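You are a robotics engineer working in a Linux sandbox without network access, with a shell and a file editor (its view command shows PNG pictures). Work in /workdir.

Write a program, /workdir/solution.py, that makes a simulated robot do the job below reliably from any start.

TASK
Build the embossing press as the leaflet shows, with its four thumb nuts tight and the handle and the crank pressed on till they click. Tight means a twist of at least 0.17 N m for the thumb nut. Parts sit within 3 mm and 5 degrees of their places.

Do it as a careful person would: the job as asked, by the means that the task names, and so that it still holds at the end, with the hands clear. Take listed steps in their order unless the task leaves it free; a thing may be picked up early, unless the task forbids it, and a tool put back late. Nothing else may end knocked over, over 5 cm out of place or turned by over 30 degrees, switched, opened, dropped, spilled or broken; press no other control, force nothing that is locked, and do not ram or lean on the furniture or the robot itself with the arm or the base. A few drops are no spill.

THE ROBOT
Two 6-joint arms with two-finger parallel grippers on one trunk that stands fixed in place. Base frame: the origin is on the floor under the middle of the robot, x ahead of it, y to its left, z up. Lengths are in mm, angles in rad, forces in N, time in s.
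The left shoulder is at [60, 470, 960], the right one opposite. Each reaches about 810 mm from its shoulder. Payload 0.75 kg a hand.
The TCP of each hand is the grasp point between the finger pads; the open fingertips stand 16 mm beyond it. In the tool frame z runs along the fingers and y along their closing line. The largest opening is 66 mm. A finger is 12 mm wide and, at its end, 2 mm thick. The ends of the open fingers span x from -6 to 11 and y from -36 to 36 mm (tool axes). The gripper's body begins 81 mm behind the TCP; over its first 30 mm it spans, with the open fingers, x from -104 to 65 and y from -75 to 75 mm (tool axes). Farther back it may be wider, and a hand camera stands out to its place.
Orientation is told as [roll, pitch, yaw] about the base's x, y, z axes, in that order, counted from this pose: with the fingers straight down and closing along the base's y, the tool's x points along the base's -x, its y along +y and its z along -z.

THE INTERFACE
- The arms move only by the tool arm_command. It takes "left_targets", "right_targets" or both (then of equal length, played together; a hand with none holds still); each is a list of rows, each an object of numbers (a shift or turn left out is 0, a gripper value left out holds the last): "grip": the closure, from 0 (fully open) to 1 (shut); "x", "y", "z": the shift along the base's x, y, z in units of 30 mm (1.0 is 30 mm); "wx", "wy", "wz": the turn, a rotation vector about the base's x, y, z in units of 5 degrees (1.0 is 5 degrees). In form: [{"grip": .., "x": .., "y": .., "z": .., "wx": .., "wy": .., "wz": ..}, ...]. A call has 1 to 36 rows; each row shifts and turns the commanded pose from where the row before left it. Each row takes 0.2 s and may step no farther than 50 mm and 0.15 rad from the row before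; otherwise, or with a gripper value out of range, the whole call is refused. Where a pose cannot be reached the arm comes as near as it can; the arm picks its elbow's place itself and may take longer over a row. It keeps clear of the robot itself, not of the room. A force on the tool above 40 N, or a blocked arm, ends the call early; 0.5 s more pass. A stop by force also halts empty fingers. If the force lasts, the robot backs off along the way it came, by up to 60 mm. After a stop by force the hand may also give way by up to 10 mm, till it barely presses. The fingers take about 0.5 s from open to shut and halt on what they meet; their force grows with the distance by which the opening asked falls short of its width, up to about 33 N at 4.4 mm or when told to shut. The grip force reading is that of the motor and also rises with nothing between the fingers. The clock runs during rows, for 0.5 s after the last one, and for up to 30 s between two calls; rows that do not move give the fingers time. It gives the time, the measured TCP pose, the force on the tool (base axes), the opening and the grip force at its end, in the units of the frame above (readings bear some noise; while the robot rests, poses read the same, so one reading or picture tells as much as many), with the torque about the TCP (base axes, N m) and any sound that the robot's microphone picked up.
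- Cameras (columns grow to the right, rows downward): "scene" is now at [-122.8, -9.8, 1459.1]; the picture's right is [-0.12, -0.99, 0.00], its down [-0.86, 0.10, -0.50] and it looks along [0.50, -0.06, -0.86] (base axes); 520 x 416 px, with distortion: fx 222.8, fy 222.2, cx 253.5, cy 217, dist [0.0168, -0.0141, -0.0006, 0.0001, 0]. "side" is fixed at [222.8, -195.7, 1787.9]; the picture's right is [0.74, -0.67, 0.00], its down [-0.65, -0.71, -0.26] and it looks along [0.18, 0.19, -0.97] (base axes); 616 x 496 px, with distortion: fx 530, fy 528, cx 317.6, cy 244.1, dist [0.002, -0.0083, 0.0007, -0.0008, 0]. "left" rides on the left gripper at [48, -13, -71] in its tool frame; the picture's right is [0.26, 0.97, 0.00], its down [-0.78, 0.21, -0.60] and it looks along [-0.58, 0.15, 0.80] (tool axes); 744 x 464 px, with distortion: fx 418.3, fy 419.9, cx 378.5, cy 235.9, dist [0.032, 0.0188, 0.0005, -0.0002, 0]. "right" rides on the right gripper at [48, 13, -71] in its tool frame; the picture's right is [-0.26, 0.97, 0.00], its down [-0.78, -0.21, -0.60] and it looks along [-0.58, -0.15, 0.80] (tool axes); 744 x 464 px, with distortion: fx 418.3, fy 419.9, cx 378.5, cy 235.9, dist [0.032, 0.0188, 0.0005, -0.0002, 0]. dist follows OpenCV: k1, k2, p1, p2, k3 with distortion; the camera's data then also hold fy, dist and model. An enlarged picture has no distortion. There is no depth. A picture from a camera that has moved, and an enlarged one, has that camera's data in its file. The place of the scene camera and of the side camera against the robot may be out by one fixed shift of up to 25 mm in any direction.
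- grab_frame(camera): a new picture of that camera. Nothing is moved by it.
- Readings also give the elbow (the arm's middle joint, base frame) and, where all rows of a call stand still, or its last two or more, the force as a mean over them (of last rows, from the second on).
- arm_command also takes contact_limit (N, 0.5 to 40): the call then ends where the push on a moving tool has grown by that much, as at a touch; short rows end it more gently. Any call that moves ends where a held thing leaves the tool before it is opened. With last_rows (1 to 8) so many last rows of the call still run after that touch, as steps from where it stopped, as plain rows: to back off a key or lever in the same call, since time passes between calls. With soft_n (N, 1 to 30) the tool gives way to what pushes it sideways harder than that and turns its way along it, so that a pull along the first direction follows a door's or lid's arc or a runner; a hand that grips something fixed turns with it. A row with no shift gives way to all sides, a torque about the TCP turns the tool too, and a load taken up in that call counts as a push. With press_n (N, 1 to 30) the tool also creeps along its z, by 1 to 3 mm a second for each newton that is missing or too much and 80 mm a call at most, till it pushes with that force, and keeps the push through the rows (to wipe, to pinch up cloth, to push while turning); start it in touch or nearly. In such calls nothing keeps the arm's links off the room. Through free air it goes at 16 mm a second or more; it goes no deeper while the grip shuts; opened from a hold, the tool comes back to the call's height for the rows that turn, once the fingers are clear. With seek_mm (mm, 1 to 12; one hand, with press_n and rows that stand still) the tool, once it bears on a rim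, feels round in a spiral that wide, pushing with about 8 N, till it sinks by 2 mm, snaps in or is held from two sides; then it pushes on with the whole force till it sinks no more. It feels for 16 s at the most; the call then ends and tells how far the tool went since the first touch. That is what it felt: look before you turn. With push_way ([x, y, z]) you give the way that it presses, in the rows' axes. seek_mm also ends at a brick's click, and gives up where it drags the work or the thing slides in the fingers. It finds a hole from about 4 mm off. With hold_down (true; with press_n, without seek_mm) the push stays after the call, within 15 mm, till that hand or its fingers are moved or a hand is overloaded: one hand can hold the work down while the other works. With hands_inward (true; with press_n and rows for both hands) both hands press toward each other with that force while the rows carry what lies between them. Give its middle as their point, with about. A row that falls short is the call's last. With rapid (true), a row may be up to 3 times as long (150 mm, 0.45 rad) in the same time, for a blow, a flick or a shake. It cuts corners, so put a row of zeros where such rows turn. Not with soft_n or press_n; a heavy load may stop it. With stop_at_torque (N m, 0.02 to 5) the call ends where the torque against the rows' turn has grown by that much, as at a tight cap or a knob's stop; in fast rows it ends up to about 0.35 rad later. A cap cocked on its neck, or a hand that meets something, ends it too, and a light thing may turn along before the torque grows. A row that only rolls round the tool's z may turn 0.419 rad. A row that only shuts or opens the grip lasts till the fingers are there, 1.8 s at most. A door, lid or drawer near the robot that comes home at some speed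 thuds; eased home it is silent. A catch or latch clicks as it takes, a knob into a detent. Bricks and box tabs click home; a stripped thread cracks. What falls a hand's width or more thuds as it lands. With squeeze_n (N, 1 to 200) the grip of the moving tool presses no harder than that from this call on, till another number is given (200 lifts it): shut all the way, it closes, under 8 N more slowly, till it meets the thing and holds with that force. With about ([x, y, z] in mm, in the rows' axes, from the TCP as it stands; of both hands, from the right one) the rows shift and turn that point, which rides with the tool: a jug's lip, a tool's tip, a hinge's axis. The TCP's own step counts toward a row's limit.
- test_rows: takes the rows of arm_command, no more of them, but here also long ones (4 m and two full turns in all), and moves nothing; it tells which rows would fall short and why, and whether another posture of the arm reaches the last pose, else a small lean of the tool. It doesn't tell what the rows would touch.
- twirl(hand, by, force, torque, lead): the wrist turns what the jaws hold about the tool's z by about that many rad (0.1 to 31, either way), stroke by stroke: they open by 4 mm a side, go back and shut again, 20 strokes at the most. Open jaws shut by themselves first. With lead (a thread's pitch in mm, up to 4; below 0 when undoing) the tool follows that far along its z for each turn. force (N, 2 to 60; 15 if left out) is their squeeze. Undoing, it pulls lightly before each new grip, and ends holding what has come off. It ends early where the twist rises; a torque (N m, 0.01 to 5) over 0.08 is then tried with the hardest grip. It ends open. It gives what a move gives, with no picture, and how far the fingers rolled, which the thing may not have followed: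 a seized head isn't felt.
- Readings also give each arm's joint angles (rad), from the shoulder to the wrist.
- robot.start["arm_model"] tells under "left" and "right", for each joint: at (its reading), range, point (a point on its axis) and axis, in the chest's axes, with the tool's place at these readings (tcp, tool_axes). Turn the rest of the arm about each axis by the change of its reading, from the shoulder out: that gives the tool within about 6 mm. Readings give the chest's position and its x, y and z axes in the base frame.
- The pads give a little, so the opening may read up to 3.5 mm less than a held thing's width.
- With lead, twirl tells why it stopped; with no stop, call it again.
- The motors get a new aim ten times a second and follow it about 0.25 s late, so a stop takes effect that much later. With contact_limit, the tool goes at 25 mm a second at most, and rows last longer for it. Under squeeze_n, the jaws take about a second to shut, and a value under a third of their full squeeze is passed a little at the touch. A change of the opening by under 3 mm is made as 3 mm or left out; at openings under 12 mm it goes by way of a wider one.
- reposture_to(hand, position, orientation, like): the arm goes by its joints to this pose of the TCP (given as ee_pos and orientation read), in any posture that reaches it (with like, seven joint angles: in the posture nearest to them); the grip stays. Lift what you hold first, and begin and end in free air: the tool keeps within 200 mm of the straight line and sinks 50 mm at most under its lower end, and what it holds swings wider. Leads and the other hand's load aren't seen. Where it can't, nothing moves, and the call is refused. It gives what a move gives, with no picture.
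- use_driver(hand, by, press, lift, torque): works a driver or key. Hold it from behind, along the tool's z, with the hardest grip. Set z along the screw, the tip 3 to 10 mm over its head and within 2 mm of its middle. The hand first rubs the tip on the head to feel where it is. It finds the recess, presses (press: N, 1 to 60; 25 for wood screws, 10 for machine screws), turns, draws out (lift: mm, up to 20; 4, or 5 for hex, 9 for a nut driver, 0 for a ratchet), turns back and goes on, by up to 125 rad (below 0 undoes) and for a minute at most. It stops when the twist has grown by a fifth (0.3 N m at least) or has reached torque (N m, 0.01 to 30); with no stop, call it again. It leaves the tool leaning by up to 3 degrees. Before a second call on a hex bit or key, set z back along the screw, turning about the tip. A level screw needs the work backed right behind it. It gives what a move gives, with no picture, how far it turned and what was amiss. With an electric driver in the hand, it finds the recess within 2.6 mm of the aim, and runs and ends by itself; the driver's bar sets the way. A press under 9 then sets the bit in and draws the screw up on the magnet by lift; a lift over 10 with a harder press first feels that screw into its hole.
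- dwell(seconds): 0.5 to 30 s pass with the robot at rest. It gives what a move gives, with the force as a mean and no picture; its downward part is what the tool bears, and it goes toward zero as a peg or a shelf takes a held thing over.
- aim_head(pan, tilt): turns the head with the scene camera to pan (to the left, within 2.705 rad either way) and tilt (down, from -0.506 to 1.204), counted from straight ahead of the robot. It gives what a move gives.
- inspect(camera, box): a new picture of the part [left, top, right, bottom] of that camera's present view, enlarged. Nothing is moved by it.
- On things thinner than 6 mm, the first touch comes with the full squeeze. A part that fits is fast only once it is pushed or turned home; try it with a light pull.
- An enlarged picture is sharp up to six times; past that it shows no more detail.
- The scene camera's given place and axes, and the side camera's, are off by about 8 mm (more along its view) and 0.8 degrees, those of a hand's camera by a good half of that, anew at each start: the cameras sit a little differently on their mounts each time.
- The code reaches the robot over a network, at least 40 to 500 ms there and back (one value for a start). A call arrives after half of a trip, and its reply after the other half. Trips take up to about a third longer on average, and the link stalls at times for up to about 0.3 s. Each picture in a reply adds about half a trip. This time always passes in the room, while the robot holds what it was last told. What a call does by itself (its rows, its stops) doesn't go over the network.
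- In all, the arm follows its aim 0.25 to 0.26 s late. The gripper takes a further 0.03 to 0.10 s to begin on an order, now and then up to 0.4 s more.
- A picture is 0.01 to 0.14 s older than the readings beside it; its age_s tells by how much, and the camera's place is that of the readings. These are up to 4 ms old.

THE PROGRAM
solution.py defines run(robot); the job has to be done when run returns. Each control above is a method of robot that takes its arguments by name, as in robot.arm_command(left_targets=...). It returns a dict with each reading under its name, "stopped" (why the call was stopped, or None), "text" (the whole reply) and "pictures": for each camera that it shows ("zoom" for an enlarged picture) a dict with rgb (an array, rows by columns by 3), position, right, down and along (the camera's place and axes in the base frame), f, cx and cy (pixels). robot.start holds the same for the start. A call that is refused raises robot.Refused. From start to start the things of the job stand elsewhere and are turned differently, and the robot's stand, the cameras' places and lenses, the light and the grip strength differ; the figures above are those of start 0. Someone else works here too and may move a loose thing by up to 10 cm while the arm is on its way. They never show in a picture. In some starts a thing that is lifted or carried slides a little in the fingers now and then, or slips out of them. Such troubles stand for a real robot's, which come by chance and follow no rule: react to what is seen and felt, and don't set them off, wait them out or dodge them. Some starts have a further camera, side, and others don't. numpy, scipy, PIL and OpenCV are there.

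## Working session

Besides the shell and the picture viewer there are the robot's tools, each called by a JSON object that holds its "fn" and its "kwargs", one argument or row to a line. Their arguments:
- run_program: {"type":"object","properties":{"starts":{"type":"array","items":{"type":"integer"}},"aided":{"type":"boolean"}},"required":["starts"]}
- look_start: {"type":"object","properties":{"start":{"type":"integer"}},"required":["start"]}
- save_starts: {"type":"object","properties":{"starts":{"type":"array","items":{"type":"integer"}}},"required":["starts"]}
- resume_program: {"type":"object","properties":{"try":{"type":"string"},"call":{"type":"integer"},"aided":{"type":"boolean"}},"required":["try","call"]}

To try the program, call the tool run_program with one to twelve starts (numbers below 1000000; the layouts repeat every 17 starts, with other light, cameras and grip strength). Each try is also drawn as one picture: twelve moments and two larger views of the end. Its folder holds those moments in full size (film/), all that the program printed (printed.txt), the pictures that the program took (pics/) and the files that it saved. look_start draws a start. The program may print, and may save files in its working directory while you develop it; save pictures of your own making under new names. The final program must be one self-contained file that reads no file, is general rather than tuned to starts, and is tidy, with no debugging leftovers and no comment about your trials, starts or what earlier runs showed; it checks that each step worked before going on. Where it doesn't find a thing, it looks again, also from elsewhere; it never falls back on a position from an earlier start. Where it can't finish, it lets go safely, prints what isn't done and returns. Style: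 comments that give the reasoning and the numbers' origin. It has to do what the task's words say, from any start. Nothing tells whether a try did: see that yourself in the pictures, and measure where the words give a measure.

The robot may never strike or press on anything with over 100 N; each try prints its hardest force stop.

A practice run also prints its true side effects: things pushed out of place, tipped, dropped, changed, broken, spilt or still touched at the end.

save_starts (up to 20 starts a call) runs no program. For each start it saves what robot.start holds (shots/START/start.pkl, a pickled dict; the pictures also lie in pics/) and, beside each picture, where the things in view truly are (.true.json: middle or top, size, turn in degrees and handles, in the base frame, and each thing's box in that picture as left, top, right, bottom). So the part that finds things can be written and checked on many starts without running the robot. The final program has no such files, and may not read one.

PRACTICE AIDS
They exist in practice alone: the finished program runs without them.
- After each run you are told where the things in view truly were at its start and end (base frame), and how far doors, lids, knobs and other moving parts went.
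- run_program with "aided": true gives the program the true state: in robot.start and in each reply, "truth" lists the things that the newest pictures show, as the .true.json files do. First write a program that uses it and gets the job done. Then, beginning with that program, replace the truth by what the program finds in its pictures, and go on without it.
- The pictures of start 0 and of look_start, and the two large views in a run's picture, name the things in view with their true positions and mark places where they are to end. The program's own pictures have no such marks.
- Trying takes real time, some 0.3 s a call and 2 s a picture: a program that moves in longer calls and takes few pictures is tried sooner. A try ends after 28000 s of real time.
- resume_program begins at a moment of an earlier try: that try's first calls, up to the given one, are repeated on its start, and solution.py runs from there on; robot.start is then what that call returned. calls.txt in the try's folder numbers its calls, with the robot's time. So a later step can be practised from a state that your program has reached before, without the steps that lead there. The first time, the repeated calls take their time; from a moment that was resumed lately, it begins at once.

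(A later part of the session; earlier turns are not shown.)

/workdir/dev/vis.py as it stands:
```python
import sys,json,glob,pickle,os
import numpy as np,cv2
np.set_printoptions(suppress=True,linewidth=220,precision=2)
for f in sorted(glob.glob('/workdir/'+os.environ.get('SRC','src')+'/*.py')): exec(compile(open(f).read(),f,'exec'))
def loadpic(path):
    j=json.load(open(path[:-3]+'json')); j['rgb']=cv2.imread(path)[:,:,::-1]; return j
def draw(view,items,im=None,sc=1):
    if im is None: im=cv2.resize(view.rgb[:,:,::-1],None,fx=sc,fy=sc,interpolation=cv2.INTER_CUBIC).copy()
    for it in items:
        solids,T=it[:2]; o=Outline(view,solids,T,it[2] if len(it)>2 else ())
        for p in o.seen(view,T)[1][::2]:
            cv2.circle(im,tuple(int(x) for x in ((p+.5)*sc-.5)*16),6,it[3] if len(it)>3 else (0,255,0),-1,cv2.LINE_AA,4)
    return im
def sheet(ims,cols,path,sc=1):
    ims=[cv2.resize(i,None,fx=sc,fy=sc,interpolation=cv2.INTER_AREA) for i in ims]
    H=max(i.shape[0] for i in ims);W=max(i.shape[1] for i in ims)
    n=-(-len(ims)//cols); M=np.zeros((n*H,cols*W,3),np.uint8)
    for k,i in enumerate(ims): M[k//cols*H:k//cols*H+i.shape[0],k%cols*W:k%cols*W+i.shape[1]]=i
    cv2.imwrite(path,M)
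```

```bash
cd /workdir && ls && grep -n "def from_above" -A40 src/i_plan.py src/j_hands.py src/k_base.py src/l_fit.py src/m_job.py | head -120; grep -n "def look_down" -A45 src/*.py; cat /tmp/x111b.py
```

```text
dev
final_060.py
final_061.py
final_062.py
final_063.py
final_064.py
pics
runs
shots
solution.py
src
src_045
src_046
src_047
src_050
src_055
src_058
src_060
src_061
src_062
src_063
src_064
start0
v
src/i_plan.py:338:    def from_above(self, point, distance=360):
src/i_plan.py-339-        arm = min(self.arms, key=lambda a: norm(a.chain.shoulder - point) + 1000 * (a.held is not None))
src/i_plan.py-340-        with suppress(Trouble):
src/i_plan.py-341-            self.look_down(arm, point, distance, self.chance.uniform(-1, 1), self.chance.uniform(0, 0.5))
src/i_plan.py-342-            return [arm.camera.look()]
src/i_plan.py-343-        return []
src/i_plan.py-344-
src/i_plan.py-345-    def searching_views(self, place):
src/i_plan.py-346-        """Round the place, all over the table, then with the hands' cameras behind the press and the tall parts."""
src/i_plan.py-347-        for look in (lambda: [self.head.look(place[None], 130)], self.tiles):
src/i_plan.py-348-            for arm in self.arms:
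src/i_plan.py-349-                self.park(arm)
src/i_plan.py-350-            yield look()
src/i_plan.py-351-        behind = [apply(tray_.T, (70, side * 70, 20)) for tray_ in self.trays for side in SIDES]
src/i_plan.py-352-        for point in (place, np.r_[self.base.T[:2, 3] + (110, 0), TABLE], *behind):
src/i_plan.py-353-            yield self.from_above(point)
src/i_plan.py-354-
src/i_plan.py-355-    def find_lost(self, kind):
src/i_plan.py-356-        for part in self.parts:
src/i_plan.py-357-            if part.lost and part.kind in ("base", kind):
src/i_plan.py-358-                self.refind(part)
src/i_plan.py:231:    def look_down(self, arm, point, distance, roll=0.0, lean=0.0):
src/i_plan.py-232-        """Put the hand's camera over the point, the hand leaning no more than its reach asks."""
src/i_plan.py-233-        outward = point - arm.chain.shoulder
src/i_plan.py-234-        obstacles = self.obstacles()
src/i_plan.py-235-        for angle in np.arange(lean, 1.2, 0.1):
src/i_plan.py-236-            T = pose(axes=rot(Z * np.arctan2(outward[1], outward[0])) @ rot(-Y * angle) @ DOWN @ rot(Z * roll))
src/i_plan.py-237-            T = shifted(T, point - apply(T @ arm.camera.local, distance * unit((0, -0.15, 1))))
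src/i_plan.py-238-            if arm.reaches(T, 0.15) and obstacles.clearance(fingers(WIDEST) + PALM, T) > 20:
src/i_plan.py-239-                return self.travel(arm, T, WIDEST)
src/i_plan.py-240-        raise NoWay(f"the {arm.name} hand finds no place to look from")
src/i_plan.py-241-
src/i_plan.py-242-    def tiles(self):
src/i_plan.py-243-        """The workplace in three overlapping pictures of about 1 mm a pixel."""
src/i_plan.py-244-        return [self.head.look(np.array([(500, y + side * 285, TABLE) for side in SIDES])) for y in (270, -50, -370)]
src/i_plan.py-245-
src/i_plan.py-246-    def place_camera(self, arm):
src/i_plan.py-247-        """A right fit to the open fingers also fits them nearly shut; if it doesn't, another backdrop is tried."""
src/i_plan.py-248-        for yaw, pitch in itertools.product((0, 0.4, -0.4), (1.1, 1.4)):
src/i_plan.py-249-            self.travel(arm, pose((520, arm.side * 330, 1180), rot(yaw * Z) @ rot(-pitch * Y) @ DOWN))
src/i_plan.py-250-            before = self.belief.state()
src/i_plan.py-251-            for opening in (WIDEST, 20):
src/i_plan.py-252-                arm.grip(opening)
src/i_plan.py-253-                view = arm.camera.look()
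src/i_plan.py-254-                misfit = self.see_fingers(arm, view)
src/i_plan.py-255-            if misfit < 3:
src/i_plan.py-256-                arm.camera.gains = white_balance(view.rgb)
src/i_plan.py-257-                return
src/i_plan.py-258-            self.belief.restore(before)
src/i_plan.py-259-        raise Trouble(f"the {arm.name} hand's camera doesn't show its fingers")
src/i_plan.py-260-
src/i_plan.py-261-    def survey(self):
src/i_plan.py-262-        """Calibrate the hands' cameras, and find everything with the head's."""
src/i_plan.py-263-        for arm in self.arms:
src/i_plan.py-264-            arm.align()
src/i_plan.py-265-            self.place_camera(arm)
src/i_plan.py-266-            arm.grip(WIDEST)
src/i_plan.py-267-            self.park(arm)
src/i_plan.py-268-        self.robot.aim_head(pan=0.0, tilt=0.9)
src/i_plan.py-269-        picture = self.robot.grab_frame(camera="scene")["pictures"]["scene"]
src/i_plan.py-270-        self.head = Camera(self.robot, "scene", picture, camera_pose(picture))
src/i_plan.py-271-        self.belief.add(self.head, spread(14, 16, 0.6, 0.6))        # the task's shift of 25 mm, and its mount's error
src/i_plan.py-272-        self.head.gains = white_balance(picture["rgb"])
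src/i_plan.py-273-        tiles, wide = self.tiles(), self.head.look(np.r_[WORKPLACE, WORKPLACE[2:] + Z * 300])
src/i_plan.py-274-        for views in (tiles[1:2], tiles, [wide]):
src/i_plan.py-275-            self.take_stock(views, {"base": 1})
src/i_plan.py-276-        if not self.parts:
def calibrate(self):
    for y in (560,460,366,250,100,-100,-250,-366,-470,-560):
        row=[]
        for x in (240,260,300,350,450,600,750):
            n=0
            for k in range(3):
                for a in self.arms: a.q=a.postures(pose((315,a.side*400,1080),DOWN))[0]; a.T=a.pose_at(a.q)
                n+=len(self.from_above(np.array([x,y,757.]),280))
            row.append(n)
        print(y,row)
    sys.exit()
Mover.calibrate=calibrate
```

```bash
cd /workdir && cat src/i_plan.py; grep -n "look_down\|from_above" src/*.py
```

```text
# ----------------------------------------------------------------------------------------------
# Moving about without touching anything, and finding places to look from.
# ----------------------------------------------------------------------------------------------

# The robot's own deck, its shoulders with the upper arms over them, and the wall on the right.
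TRUNK = [box((-200, 185), (-700, 700), (500, 835), "black", pitch=60),
         *[rod(Z, (60, side * 470, 0), (750, 1200), 65, "black", pitch=20) for side in SIDES]]
WALL = [box((-200, 1000), (-900, -625), (500, 1600), "white", pitch=60)]
# A hand as a few balls (middle and radius), which is enough to keep the two arms apart.
HAND_BALLS = np.array([(3, 0, -10, 38), (0, 0, -55, 60), (0, 45, -100, 50), (0, -45, -100, 50), (-70, 0, -110, 55),
                       (45, 0, -90, 45), (0, 0, -160, 55)], float)
NUDGED, SHOVED = spread(0.4, 0.02, 0.02, 0.25), spread(3, 0.05, 0.05, 2.5)     # of a thing that stands level
NOWHERE = -1e4 * Z      # where a missing part is kept, out of everything's way


def cloud(solids, every=1):
    """Balls (middle and radius) along the solids' edges and the rods' axes."""
    clouds = [solid.edges[::every, [0, 1, 2, 12]] for solid in solids]
    for solid, dots in zip(solids, clouds):
        if len(dots) and dots[-1, 3] > 3:       # so that they don't bulge out of a rod's ends
            dots[:, 3] = np.clip(depth_in([solid], dots[:, :3]), 0, dots[:, 3])
    return np.concatenate(clouds)


def gap(solids, T, points):
    """The least distance (negative: overlap) between solids at pose T and a cloud, up to 25 mm."""
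    local, least = apply(inv(T), points[:, :3]), 25.0
    for solid in solids:
        near = ((local > solid.corners.min(0) - 40) & (local < solid.corners.max(0) + 40)).all(1)
        if near.any():
            least = min(least, (-depth_in([solid], local[near]) - points[near, 3]).min())
    return least


class Obstacles:
    def __init__(self, solids):
        self.solids, self.points = solids, cloud(solids, 2)
        self.lows, self.highs = (np.array([end(s.corners, 0) for s in solids]) for end in (np.min, np.max))

    def clearance(self, movers, T):
        """How near the movers, given in the axes of T, come to these solids or the table."""
        points = cloud(movers, 2)
        points[:, :3] = apply(T, points[:, :3])
        low, high = points[:, :3].min(0) - 40, points[:, :3].max(0) + 40
        near = itertools.compress(self.solids, ((self.highs > low) & (self.lows < high)).all(1))
        return min(apply(T, corners_of(movers))[:, 2].min() - TABLE, gap(near, np.eye(4), points),
                   gap(movers, T, self.points[((self.points[:, :3] > low) & (self.points[:, :3] < high)).all(1)]))


def balls(arm, q):
    T, joints, _ = arm.chain.links(q + arm.zeros)
    limbs = np.r_[np.linspace(joints[1], joints[2], 5), np.linspace(joints[2], joints[4], 7)]
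    return np.r_[np.c_[apply(T, HAND_BALLS[:, :3]), HAND_BALLS[:, 3]], np.c_[limbs, np.full(len(limbs), 55)]]


def apart(first, second):
    return (norm(first[:, None, :3] - second[:, :3]) - first[:, None, 3] - second[:, 3]).min()


def backed(T, distance):
    return T @ pose(-Z * distance)


def lean_of(T):
    return np.arccos(np.clip(-T[..., 2, 2], -1, 1))


def inward(arm, T):
    return unit((arm.chain.shoulder - apply(T, arm.chain.wrist_in_tool)) * (1, 1, 0))


def within_reach(arm, T):
    """The pose, moved toward the shoulder or away from it as far as is needed to reach it."""
    poses = np.array([shifted(T, inward(arm, T) * d) for d in sorted(range(-100, 200, 10), key=abs)])
    return poses[np.argmax(arm.postures(poses)[1] > 0.02)]


def strain(q, room):
    """A cost for postures that are poor for fine moves: near an end, the forearm rolled over, the wrist bent back."""
    cramped = 10 * np.maximum(0.3 - room, 0) + 40 * np.maximum(0.15 - room, 0)
    return np.where(room > 0.025, cramped + 2 * np.maximum(np.abs(q[..., 3]) - 1.6, 0) + 2 * (q[..., 4] < 0), np.inf)


def sweep(arm, start, end):
    """Postures that go by the joints from one posture to another, at some 170 mm a second."""
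    marks = np.linspace(start, end, 9)      # the tool swings faster on some stretches than on others
    lengths = norm(np.diff([arm.chain.pose(q)[:3, 3] for q in marks], axis=0))
    rows = np.r_[0, np.cumsum(np.maximum(lengths / 35, np.abs(marks[1] - start).max() / 0.13))]
    shares = np.interp(np.linspace(0, rows[-1], int(rows[-1]) + 2), rows, np.linspace(0, 1, len(marks)))
    return list(start + np.outer(shares, end - start))


class Mover(Survey):
    def __init__(self, robot):
        super().__init__(robot)
        self.vouched = None     # the part that has just been found again
        self.chance = np.random.default_rng(0)

    def scenery(self, *but):
        return [s for part in self.parts if part not in (self.table, *but) for s in part.body] + WALL

    def obstacles(self, *but):
        return Obstacles(self.scenery(*but) + TRUNK)

    def route(self, arm, goal, opening):
        """The clearest way to the goal, and by how many mm it lacks room: direct if that is free,
        else rising first and coming down at the end, else also drawing in toward the shoulder."""
        movers = fingers(opening) + PALM + (placed(arm.held.solids, arm.held.local) if arm.held else [])
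        things, trunk, others = Obstacles(self.scenery(arm.held)), Obstacles(TRUNK), balls(arm.other, arm.other.q)

        def rooms(q):
            """They count one by one: that an end lies close to one is no reason to pass close to another."""
            T = arm.pose_at(q)
            return np.array([things.clearance(movers, T), trunk.clearance(movers, T), apart(balls(arm, q), others)])

        last = arm.postures(goal)[0]
        ends = [(arm.T[:3, 3], rooms(arm.q) - 1.5), (goal[:3, 3], rooms(last) - 1.5)]
        low, high = sorted((arm.T[2, 3], goal[2, 3]))
        best = (np.inf, None)

        def wanted(q):
            """A moving arm trails and cuts corners, so it wants 18 mm of room except near the two ends."""
            place = arm.pose_at(q)[:3, 3]
            return np.min([slack + 0.15 * norm(place - end) for end, slack in ends], axis=0, initial=18)

        def lacks(path):
            """Close to things, a finger could pass through one between two postures; so it is checked there too."""
            was_close = True
            for before, q in zip([arm.q, *path], path):
                here = rooms(q)
                yield (wanted(q) - here).max()
                if was_close or here[0] < 20:
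                    yield from ((wanted(mid) - rooms(mid)).max() for mid in np.linspace(before, q, 4)[1:-1])
                was_close = here[0] < 20

        def way_out(q, height, pull):
            T, path = arm.pose_at(q), [q]
            over = within_reach(arm, shifted(T, Z * (height - T[2, 3]))) if T[2, 3] < height else T
            inner = within_reach(arm, shifted(over, pull * inward(arm, over)))
            for start, end in ((T, over), (over, inner)):       # through a straight wrist, only the joints' way leads
                if norm(start[:3, 3] - end[:3, 3]) > 1 and arm.reaches(end, 0):
                    path += arm.line(path[-1], end, pitch=22) or sweep(arm, path[-1], arm.postures(end)[0])
            return path

        for pull, height in itertools.product((0, 120, 240), (low, high + 25, high + 70, high + 120, high + 190)):
            up, down = way_out(arm.q, height, pull), way_out(last, height, pull)
            path = up[1:-1] + sweep(arm, up[-1], down[-1]) + down[::-1]
            for lack in itertools.accumulate(lacks(path), max, initial=0):
                if lack >= best[0]:
                    break
            else:
                best = (lack, path)
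            if lack == 0:
                break
        return best

    def travel(self, arm, goal, opening=None):
        """Bring the tool to a pose through free air; the other arm makes way if need be."""
        if not arm.reaches(goal, 0.0):
            raise NoWay(f"the {arm.name} arm doesn't reach")
        other, widest = arm.other, max(arm.opening, opening or 0)
        if apart(balls(arm, arm.postures(goal)[0]), balls(other, other.q)) < 15:
            self.park(other)
        lack, path = self.route(arm, goal, widest)
        if lack > 6 and not other.busy and self.base is not None:
            arm.busy, was_busy = True, arm.busy
            with suppress(NoWay):
                self.park(other)
            arm.busy = was_busy
            lack, path = self.route(arm, goal, widest)
        if lack > 13:
            raise NoWay(f"the {arm.name} arm has no free way")
        arm.follow(path, opening)
        if not arm.aligned:
            arm.align()

    def park(self, arm):
        """Beside the head camera's view of the table, and high above all that is on it."""
        goal = pose((315, arm.side * 400, 1080), DOWN)
        if arm.busy:
            raise NoWay("the arms are in each other's way")
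        if arm.miss(goal) > 20:
            self.travel(arm, goal)

    def eye_poses(self, arm, point):
        """Tool poses all round from which the hand's camera looks at the point between its open fingers."""
        rolls = np.array([turn(Z * roll * DEG) @ turn(-X * 0.15) @ inv(arm.camera.local) for roll in range(0, 360, 15)])
        for distance, elevation, azimuth in itertools.product((260, 320, 400), (22, 34, 48), range(0, 360, 15)):
            along = rot(Z * azimuth * DEG) @ rot(Y * elevation * DEG) @ X
            right = unit(np.cross(along, Z))
            poses = pose(point - distance * along, np.c_[right, np.cross(along, right), along]) @ rolls
            costs = strain(*arm.postures(poses)) + 2 * lean_of(poses)
            if costs.min() < 2.6:
                yield poses[costs.argmin()]

    def watch(self, arm, point, things, facing, shun, anew):
        """Put the hand's camera where it sees most of the things, along the facing direction and across the
        other hand's line of sight (anew: also across its own), and clear of the other arm's coming postures."""
        other, camera = arm.other, arm.camera
        obstacles, hand = self.obstacles(), fingers(WIDEST) + PALM
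        others = np.concatenate([balls(other, q) for q in (other.q, *shun)])
        scored = []
        for T in self.eye_poses(arm, point):
            q = arm.postures(T)[0]
            if T[2, 3] < TABLE + 60 or apart(balls(arm, q), others) < 30 or obstacles.clearance(hand, T) < 20:
                continue
            lens = Pinhole(T @ camera.local, camera.f, camera.centre, camera.size)
            sight = unit(point - lens.eye)
            score = (0.6 * abs(sight @ facing) - 0.5 * abs(sight @ unit(point - other.camera.T[:3, 3])) + 0.4 * sight[2]
                     - 3 * anew * (sight @ unit(point - camera.T[:3, 3])) ** 2
                     - 0.04 * np.abs(q - arm.q).max() - norm(point - lens.eye) / 600)
            scored.append((score, T, lens))
        working = other.pose_at(shun[0])
        blinds = placed(fingers(other.opening) + PALM, working) + TRUNK[:1]
        screens = [blinds + [s for p in self.parts if p is not thing and p.kind not in GROUND for s in p.body]
                   for thing in things]
        things = [Thing(t.kind, working @ t.local) if t.holder is other else t for t in things]

        def worth(score, _, lens):
            shares = [len(Outline(lens, t.solids, t.T, near_sight(lens, s, t.corners), 10 ** 6).points)
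                      / len(cloud(t.solids)) for t, s in zip(things, screens)]
            return score + 2.5 * np.mean(np.sqrt(shares))

        for _, goal, _ in sorted(sorted(scored, key=lambda s: -s[0])[:30], key=lambda s: -worth(*s)):
            with suppress(NoWay):
                return self.travel(arm, goal, WIDEST)
        raise NoWay(f"the {arm.name} hand finds no place to look from")

    def look_down(self, arm, point, distance, roll=0.0, lean=0.0):
        """Put the hand's camera over the point, the hand leaning no more than its reach asks."""
        outward = point - arm.chain.shoulder
        obstacles = self.obstacles()
        for angle in np.arange(lean, 1.2, 0.1):
            T = pose(axes=rot(Z * np.arctan2(outward[1], outward[0])) @ rot(-Y * angle) @ DOWN @ rot(Z * roll))
            T = shifted(T, point - apply(T @ arm.camera.local, distance * unit((0, -0.15, 1))))
            if arm.reaches(T, 0.15) and obstacles.clearance(fingers(WIDEST) + PALM, T) > 20:
                return self.travel(arm, T, WIDEST)
        raise NoWay(f"the {arm.name} hand finds no place to look from")

    def tiles(self):
        """The workplace in three overlapping pictures of about 1 mm a pixel."""
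        return [self.head.look(np.array([(500, y + side * 285, TABLE) for side in SIDES])) for y in (270, -50, -370)]

    def place_camera(self, arm):
        """A right fit to the open fingers also fits them nearly shut; if it doesn't, another backdrop is tried."""
        for yaw, pitch in itertools.product((0, 0.4, -0.4), (1.1, 1.4)):
            self.travel(arm, pose((520, arm.side * 330, 1180), rot(yaw * Z) @ rot(-pitch * Y) @ DOWN))
            before = self.belief.state()
            for opening in (WIDEST, 20):
                arm.grip(opening)
                view = arm.camera.look()
                misfit = self.see_fingers(arm, view)
            if misfit < 3:
                arm.camera.gains = white_balance(view.rgb)
                return
            self.belief.restore(before)
        raise Trouble(f"the {arm.name} hand's camera doesn't show its fingers")

    def survey(self):
        """Calibrate the hands' cameras, and find everything with the head's."""
        for arm in self.arms:
            arm.align()
            self.place_camera(arm)
            arm.grip(WIDEST)
            self.park(arm)
        self.robot.aim_head(pan=0.0, tilt=0.9)
        picture = self.robot.grab_frame(camera="scene")["pictures"]["scene"]
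        self.head = Camera(self.robot, "scene", picture, camera_pose(picture))
        self.belief.add(self.head, spread(14, 16, 0.6, 0.6))        # the task's shift of 25 mm, and its mount's error
        self.head.gains = white_balance(picture["rgb"])
        tiles, wide = self.tiles(), self.head.look(np.r_[WORKPLACE, WORKPLACE[2:] + Z * 300])
        for views in (tiles[1:2], tiles, [wide]):
            self.take_stock(views, {"base": 1})
        if not self.parts:
            raise Trouble("the base isn't in sight")
        self.base = self.parts[0]
        self.furniture(tiles, wide)
        for views, rests in ((tiles[::2], 1), (tiles, 5)):
            self.take_stock(views, KIT, rests)
        for kind, count in KIT.items():     # what is hidden now is looked for when its turn comes
            for _ in range(count - len(self.of_kind(kind))):
                self.new_part(kind, shifted(self.trays[0].T, NOWHERE)).lost = True

    def calibrate(self):
        """Views of the base from several postures tell the joints' zero errors."""
        self.find_lost("base")
        for arm in self.arms:
            for roll, lean in ((0, 0), (1.2, 0.3), (-1.2, 0)):
                self.look_down(arm, apply(self.base.T, Z * 30), 290, roll, lean)
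                self.check_base(arm)
            self.park(arm)

    def check_base(self, arm, *moves):
        if not self.see([arm.camera.look()], self.base, *moves):
            self.lose(self.base)

    def lose(self, part):
        part.lost = True
        raise Trouble(f"the {part.kind} isn't where it should be")

    def refind(self, part):
        """Look for a part that may not be where it was thought to be."""
        for arm in self.arms:
            self.park(arm)
        if part.misses > 1 or not (part.middle[2] > TABLE and self.glance(self.head, part, NUDGED)):
            self.hunt(part, np.r_[part.middle[:2], TABLE + 20])
        part.lost, self.vouched = False, part

    def hunt(self, part, was):
        """Search for the part on the table and trays, then on top of the other things. One view can
        mislead, so a find counts only if another bears it out; failing that, a near miss is tried."""
        def forget():
            self.belief.put(part, pose(was + NOWHERE), np.eye(6))

        forget()
        doubtful = []
        for self.heap in (None, self.obstacles(*self.of_kind("leaflet")))[:1 + (part is not self.base)]:
            for views in self.searching_views(was):
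                for _ in range(3):
                    found = self.best_found(views, part.kind, 1, 5, part)
                    if not found or sum(norm(apply(found[0][1], middle_of(part.solids)) - place) < 25
                                        for _, place, _ in doubtful) > (8 if self.heap else 3):
                        break
                    self.adopt(part, *found[0])
                    views = self.from_above(part.middle, 280)
                    quality = max((self.fit(view, part).quality for view in views), default=0)
                    if quality > CONVINCING.get(part.kind, 0.73) + 0.03 and self.see(views, part):
                        return
                    doubtful.append((quality, part.middle, part.T))
                    forget()
        quality, _, T = max(doubtful, key=lambda find: find[0], default=(0, None, None))
        if quality < CONVINCING.get(part.kind, 0.73) - 0.11:
            raise Trouble(f"the {part.kind} is nowhere to be seen")
        self.belief.put(part, T, self.leeway(part.solids, T, 5, 5))

    def from_above(self, point, distance=360):
        arm = min(self.arms, key=lambda a: norm(a.chain.shoulder - point) + 1000 * (a.held is not None))
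        with suppress(Trouble):
            self.look_down(arm, point, distance, self.chance.uniform(-1, 1), self.chance.uniform(0, 0.5))
            return [arm.camera.look()]
        return []

    def searching_views(self, place):
        """Round the place, all over the table, then with the hands' cameras behind the press and the tall parts."""
        for look in (lambda: [self.head.look(place[None], 130)], self.tiles):
            for arm in self.arms:
                self.park(arm)
            yield look()
        behind = [apply(tray_.T, (70, side * 70, 20)) for tray_ in self.trays for side in SIDES]
        for point in (place, np.r_[self.base.T[:2, 3] + (110, 0), TABLE], *behind):
            yield self.from_above(point)

    def find_lost(self, kind):
        for part in self.parts:
            if part.lost and part.kind in ("base", kind):
                self.refind(part)
src/i_plan.py:231:    def look_down(self, arm, point, distance, roll=0.0, lean=0.0):
src/i_plan.py:291:                self.look_down(arm, apply(self.base.T, Z * 30), 290, roll, lean)
src/i_plan.py:327:                    views = self.from_above(part.middle, 280)
src/i_plan.py:338:    def from_above(self, point, distance=360):
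src/i_plan.py:341:            self.look_down(arm, point, distance, self.chance.uniform(-1, 1), self.chance.uniform(0, 0.5))
src/i_plan.py:353:            yield self.from_above(point)
src/j_hands.py:309:        self.look_down(arm, part.middle, 200)
src/k_base.py:122:        self.look_down(arm, apply(self.base.T, Z * 30), 290)
src/l_fit.py:195:            self.look_down(arm, seat.part.middle, 220, self.chance.uniform(-1, 1))
```

```bash
cd /workdir && cat dev/mock.py; cat dev/ed.py; nproc
```

```text
# kinematic mock of the whole job on the stored layouts: mock.py [-v] n...
exec(open('/workdir/dev/vis.py').read())
import time,traceback
np.set_printoptions(precision=0)
VERB='-v' in sys.argv
LAY=pickle.load(open('/workdir/dev/layouts.pkl','rb'))
class Bot:
    class Refused(Exception): pass
OUT=[]; ROWS=[0]
def note(s):
    OUT.append(s)
    if VERB: print(s)
def play(self,path,free=True,push=ORIGIN,opening=None,rapid=False):
    assert np.abs(np.diff(np.array([self.q]+list(path)),axis=0)).max()<1.2,'jump'
    self.q=np.array(path[-1]); self.T=self.pose_at(self.q); ROWS[0]+=len(path)+4
    if opening is not None: self.opening=min(opening,66)
    if np.max(norm(push))>23: self.clicks+=1
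    self.twist=.5*(self.squeeze==200 and self.opening<30)
def grip(self,o,squeeze=None):
    self.squeeze=squeeze or self.squeeze; self.opening=min(o,66) if o>0 else (self.want or 22.7); self.want=None
Arm.play=play; Arm.grip=grip; Arm.align=lambda s:None; Arm.reposture=lambda s,q:(note("REPOSTURE"),setattr(s,"q",q),play(s,[q])); Arm.want=None
Camera.look=lambda *a,**k:None; Sight.see=lambda *a,**k:True
_c=Hands.close_on
def close_on(self,arm,part,g,sw=0):
    arm.want=g.width-1; r=hand_room(self.obstacles(part),part.T@g.T,g.width+9)
    note('%s:%s%.0f%s'%(part.kind[:3],arm.name[0].upper(),lean_of(part.T@g.T)/DEG,'(%.1f)'%r if r<1 else '')); sw and note('sw%d'%sw); _c(self,arm,part,g,sw)
Hands.close_on=close_on
_p=Hands.put_down
def put_down(self,arm,T): note('>%s'%T[:2,3]); _p(self,arm,T)
Hands.put_down=put_down
_i=Fitter.insert
def insert(self,arm,seat,t):
    T=seat.at(seat.short)@t@inv(seat.part.local); r=hand_room(self.obstacles(seat.part),T,arm.opening+3)
    note('>%.0f%s'%(lean_of(T)/DEG,'(%.1f)'%r if r<1 else '')); _i(self,arm,seat,t); arm.slide(T)
Fitter.insert=insert
_s=Job.stroke
def stroke(self,seat):
    arm,t=_s(self,seat); note('turn:%s%.0f/%.0f'%(arm.name[0].upper(),lean_of(t[0])/DEG,len(t)*7.5)); return arm,t
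Job.stroke=stroke
_pr=Job.press
def press(self,arm,part,face,g,f):
    arm.want=.1; note('press:%s%.0f'%(arm.name[0].upper(),lean_of(part.T@face@g.T)/DEG)); _pr(self,arm,part,face,g,f)
Job.press=press
_r=Mover.route
def route(self,arm,goal,o):
    r=_r(self,arm,goal,o)
    if r[0]>6: note('LACK%.0f'%r[0])
    return r
Mover.route=route
def persist(self,step,*a):
    for self.setbacks in range(2):
        try:
            r=step(*a)
            if step.__name__=='set_base': note('AT %s %.0f'%(self.base.T[:2,3],yaw_of(self.base.T)/DEG))
            return r
        except Trouble as e:
            note('!!%s'%e)
            if VERB: traceback.print_exc()
            self.recover()
    raise Trouble('gave up')
Fitter.persist=persist
def survey(self):
    off=np.array([0,0,TABLE-LAY[self.n][0][1][2,3]])
    for k,T in LAY[self.n]: self.new_part(k,shifted(T,off*(k=='base')))
    self.base=self.parts[0]; self.trays=self.of_kind("small parts' tray")+self.of_kind('tray'); self.table=self.of_kind('table')[0]
    for a in self.arms: a.play=lambda *x,**k:None; a.q=a.postures(pose((300,a.side*400,1080),DOWN))[0]; a.T=a.pose_at(a.q); del a.play
Mover.survey=survey
Mover.refind=lambda s,p:(note('refind'),setattr(p,'lost',False))
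if os.environ.get('ONLY'):     # kinds that are just put in their seats
    _m=Fitter.mount
    def mount(self,seat):
        if seat.kind in os.environ['ONLY'].split(','): return _m(self,seat)
        seat.part=[p for p in self.of_kind(seat.kind) if p.holder is None][0]; self.belief.put(seat.part,seat.at(-5.7*(seat.kind=='nut')),NUDGED,self.base)
    Fitter.mount=mount
    if 'nut' not in os.environ['ONLY']: Job.screw_down=lambda s,x:None
    if 'base' not in os.environ['ONLY']:
        def set_base(s): s.base.local=on_top(*s.stand_for_press(Floor(s,s.trays)))
        Bench.set_base=set_base; Mover.calibrate=lambda s:None
if os.environ.get('X'): exec(open(os.environ['X']).read())
for n in [int(a) for a in sys.argv[1:] if a.isdigit()]:
    b=Bot(); b.start=pickle.load(open('/workdir/shots/%d/start.pkl'%n,'rb')); J=Job(b); J.n=n; OUT.clear(); ROWS[0]=0; t=time.time()
    try:
        for s in J.steps():
            if VERB: print('==',s,'%.0fs'%(time.time()-t))
    except Trouble as e: note('FAILED')
    except Exception: note(traceback.format_exc()[-700:])
    print('##',n,'%.0fs cpu %.0fs sim'%(time.time()-t,ROWS[0]*.2),' '.join(OUT).replace(' >','>'),flush=True)
def sub(f,a,b,n=1):
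    f='/workdir/'+f if '/' in f else __import__('glob').glob('/workdir/src/'+f+'_*.py')[0]
    s=open(f).read(); assert s.count(a)==1 or (n==0 and a in s),(f,s.count(a),a); open(f,'w').write(s.replace(a,b))
2
```

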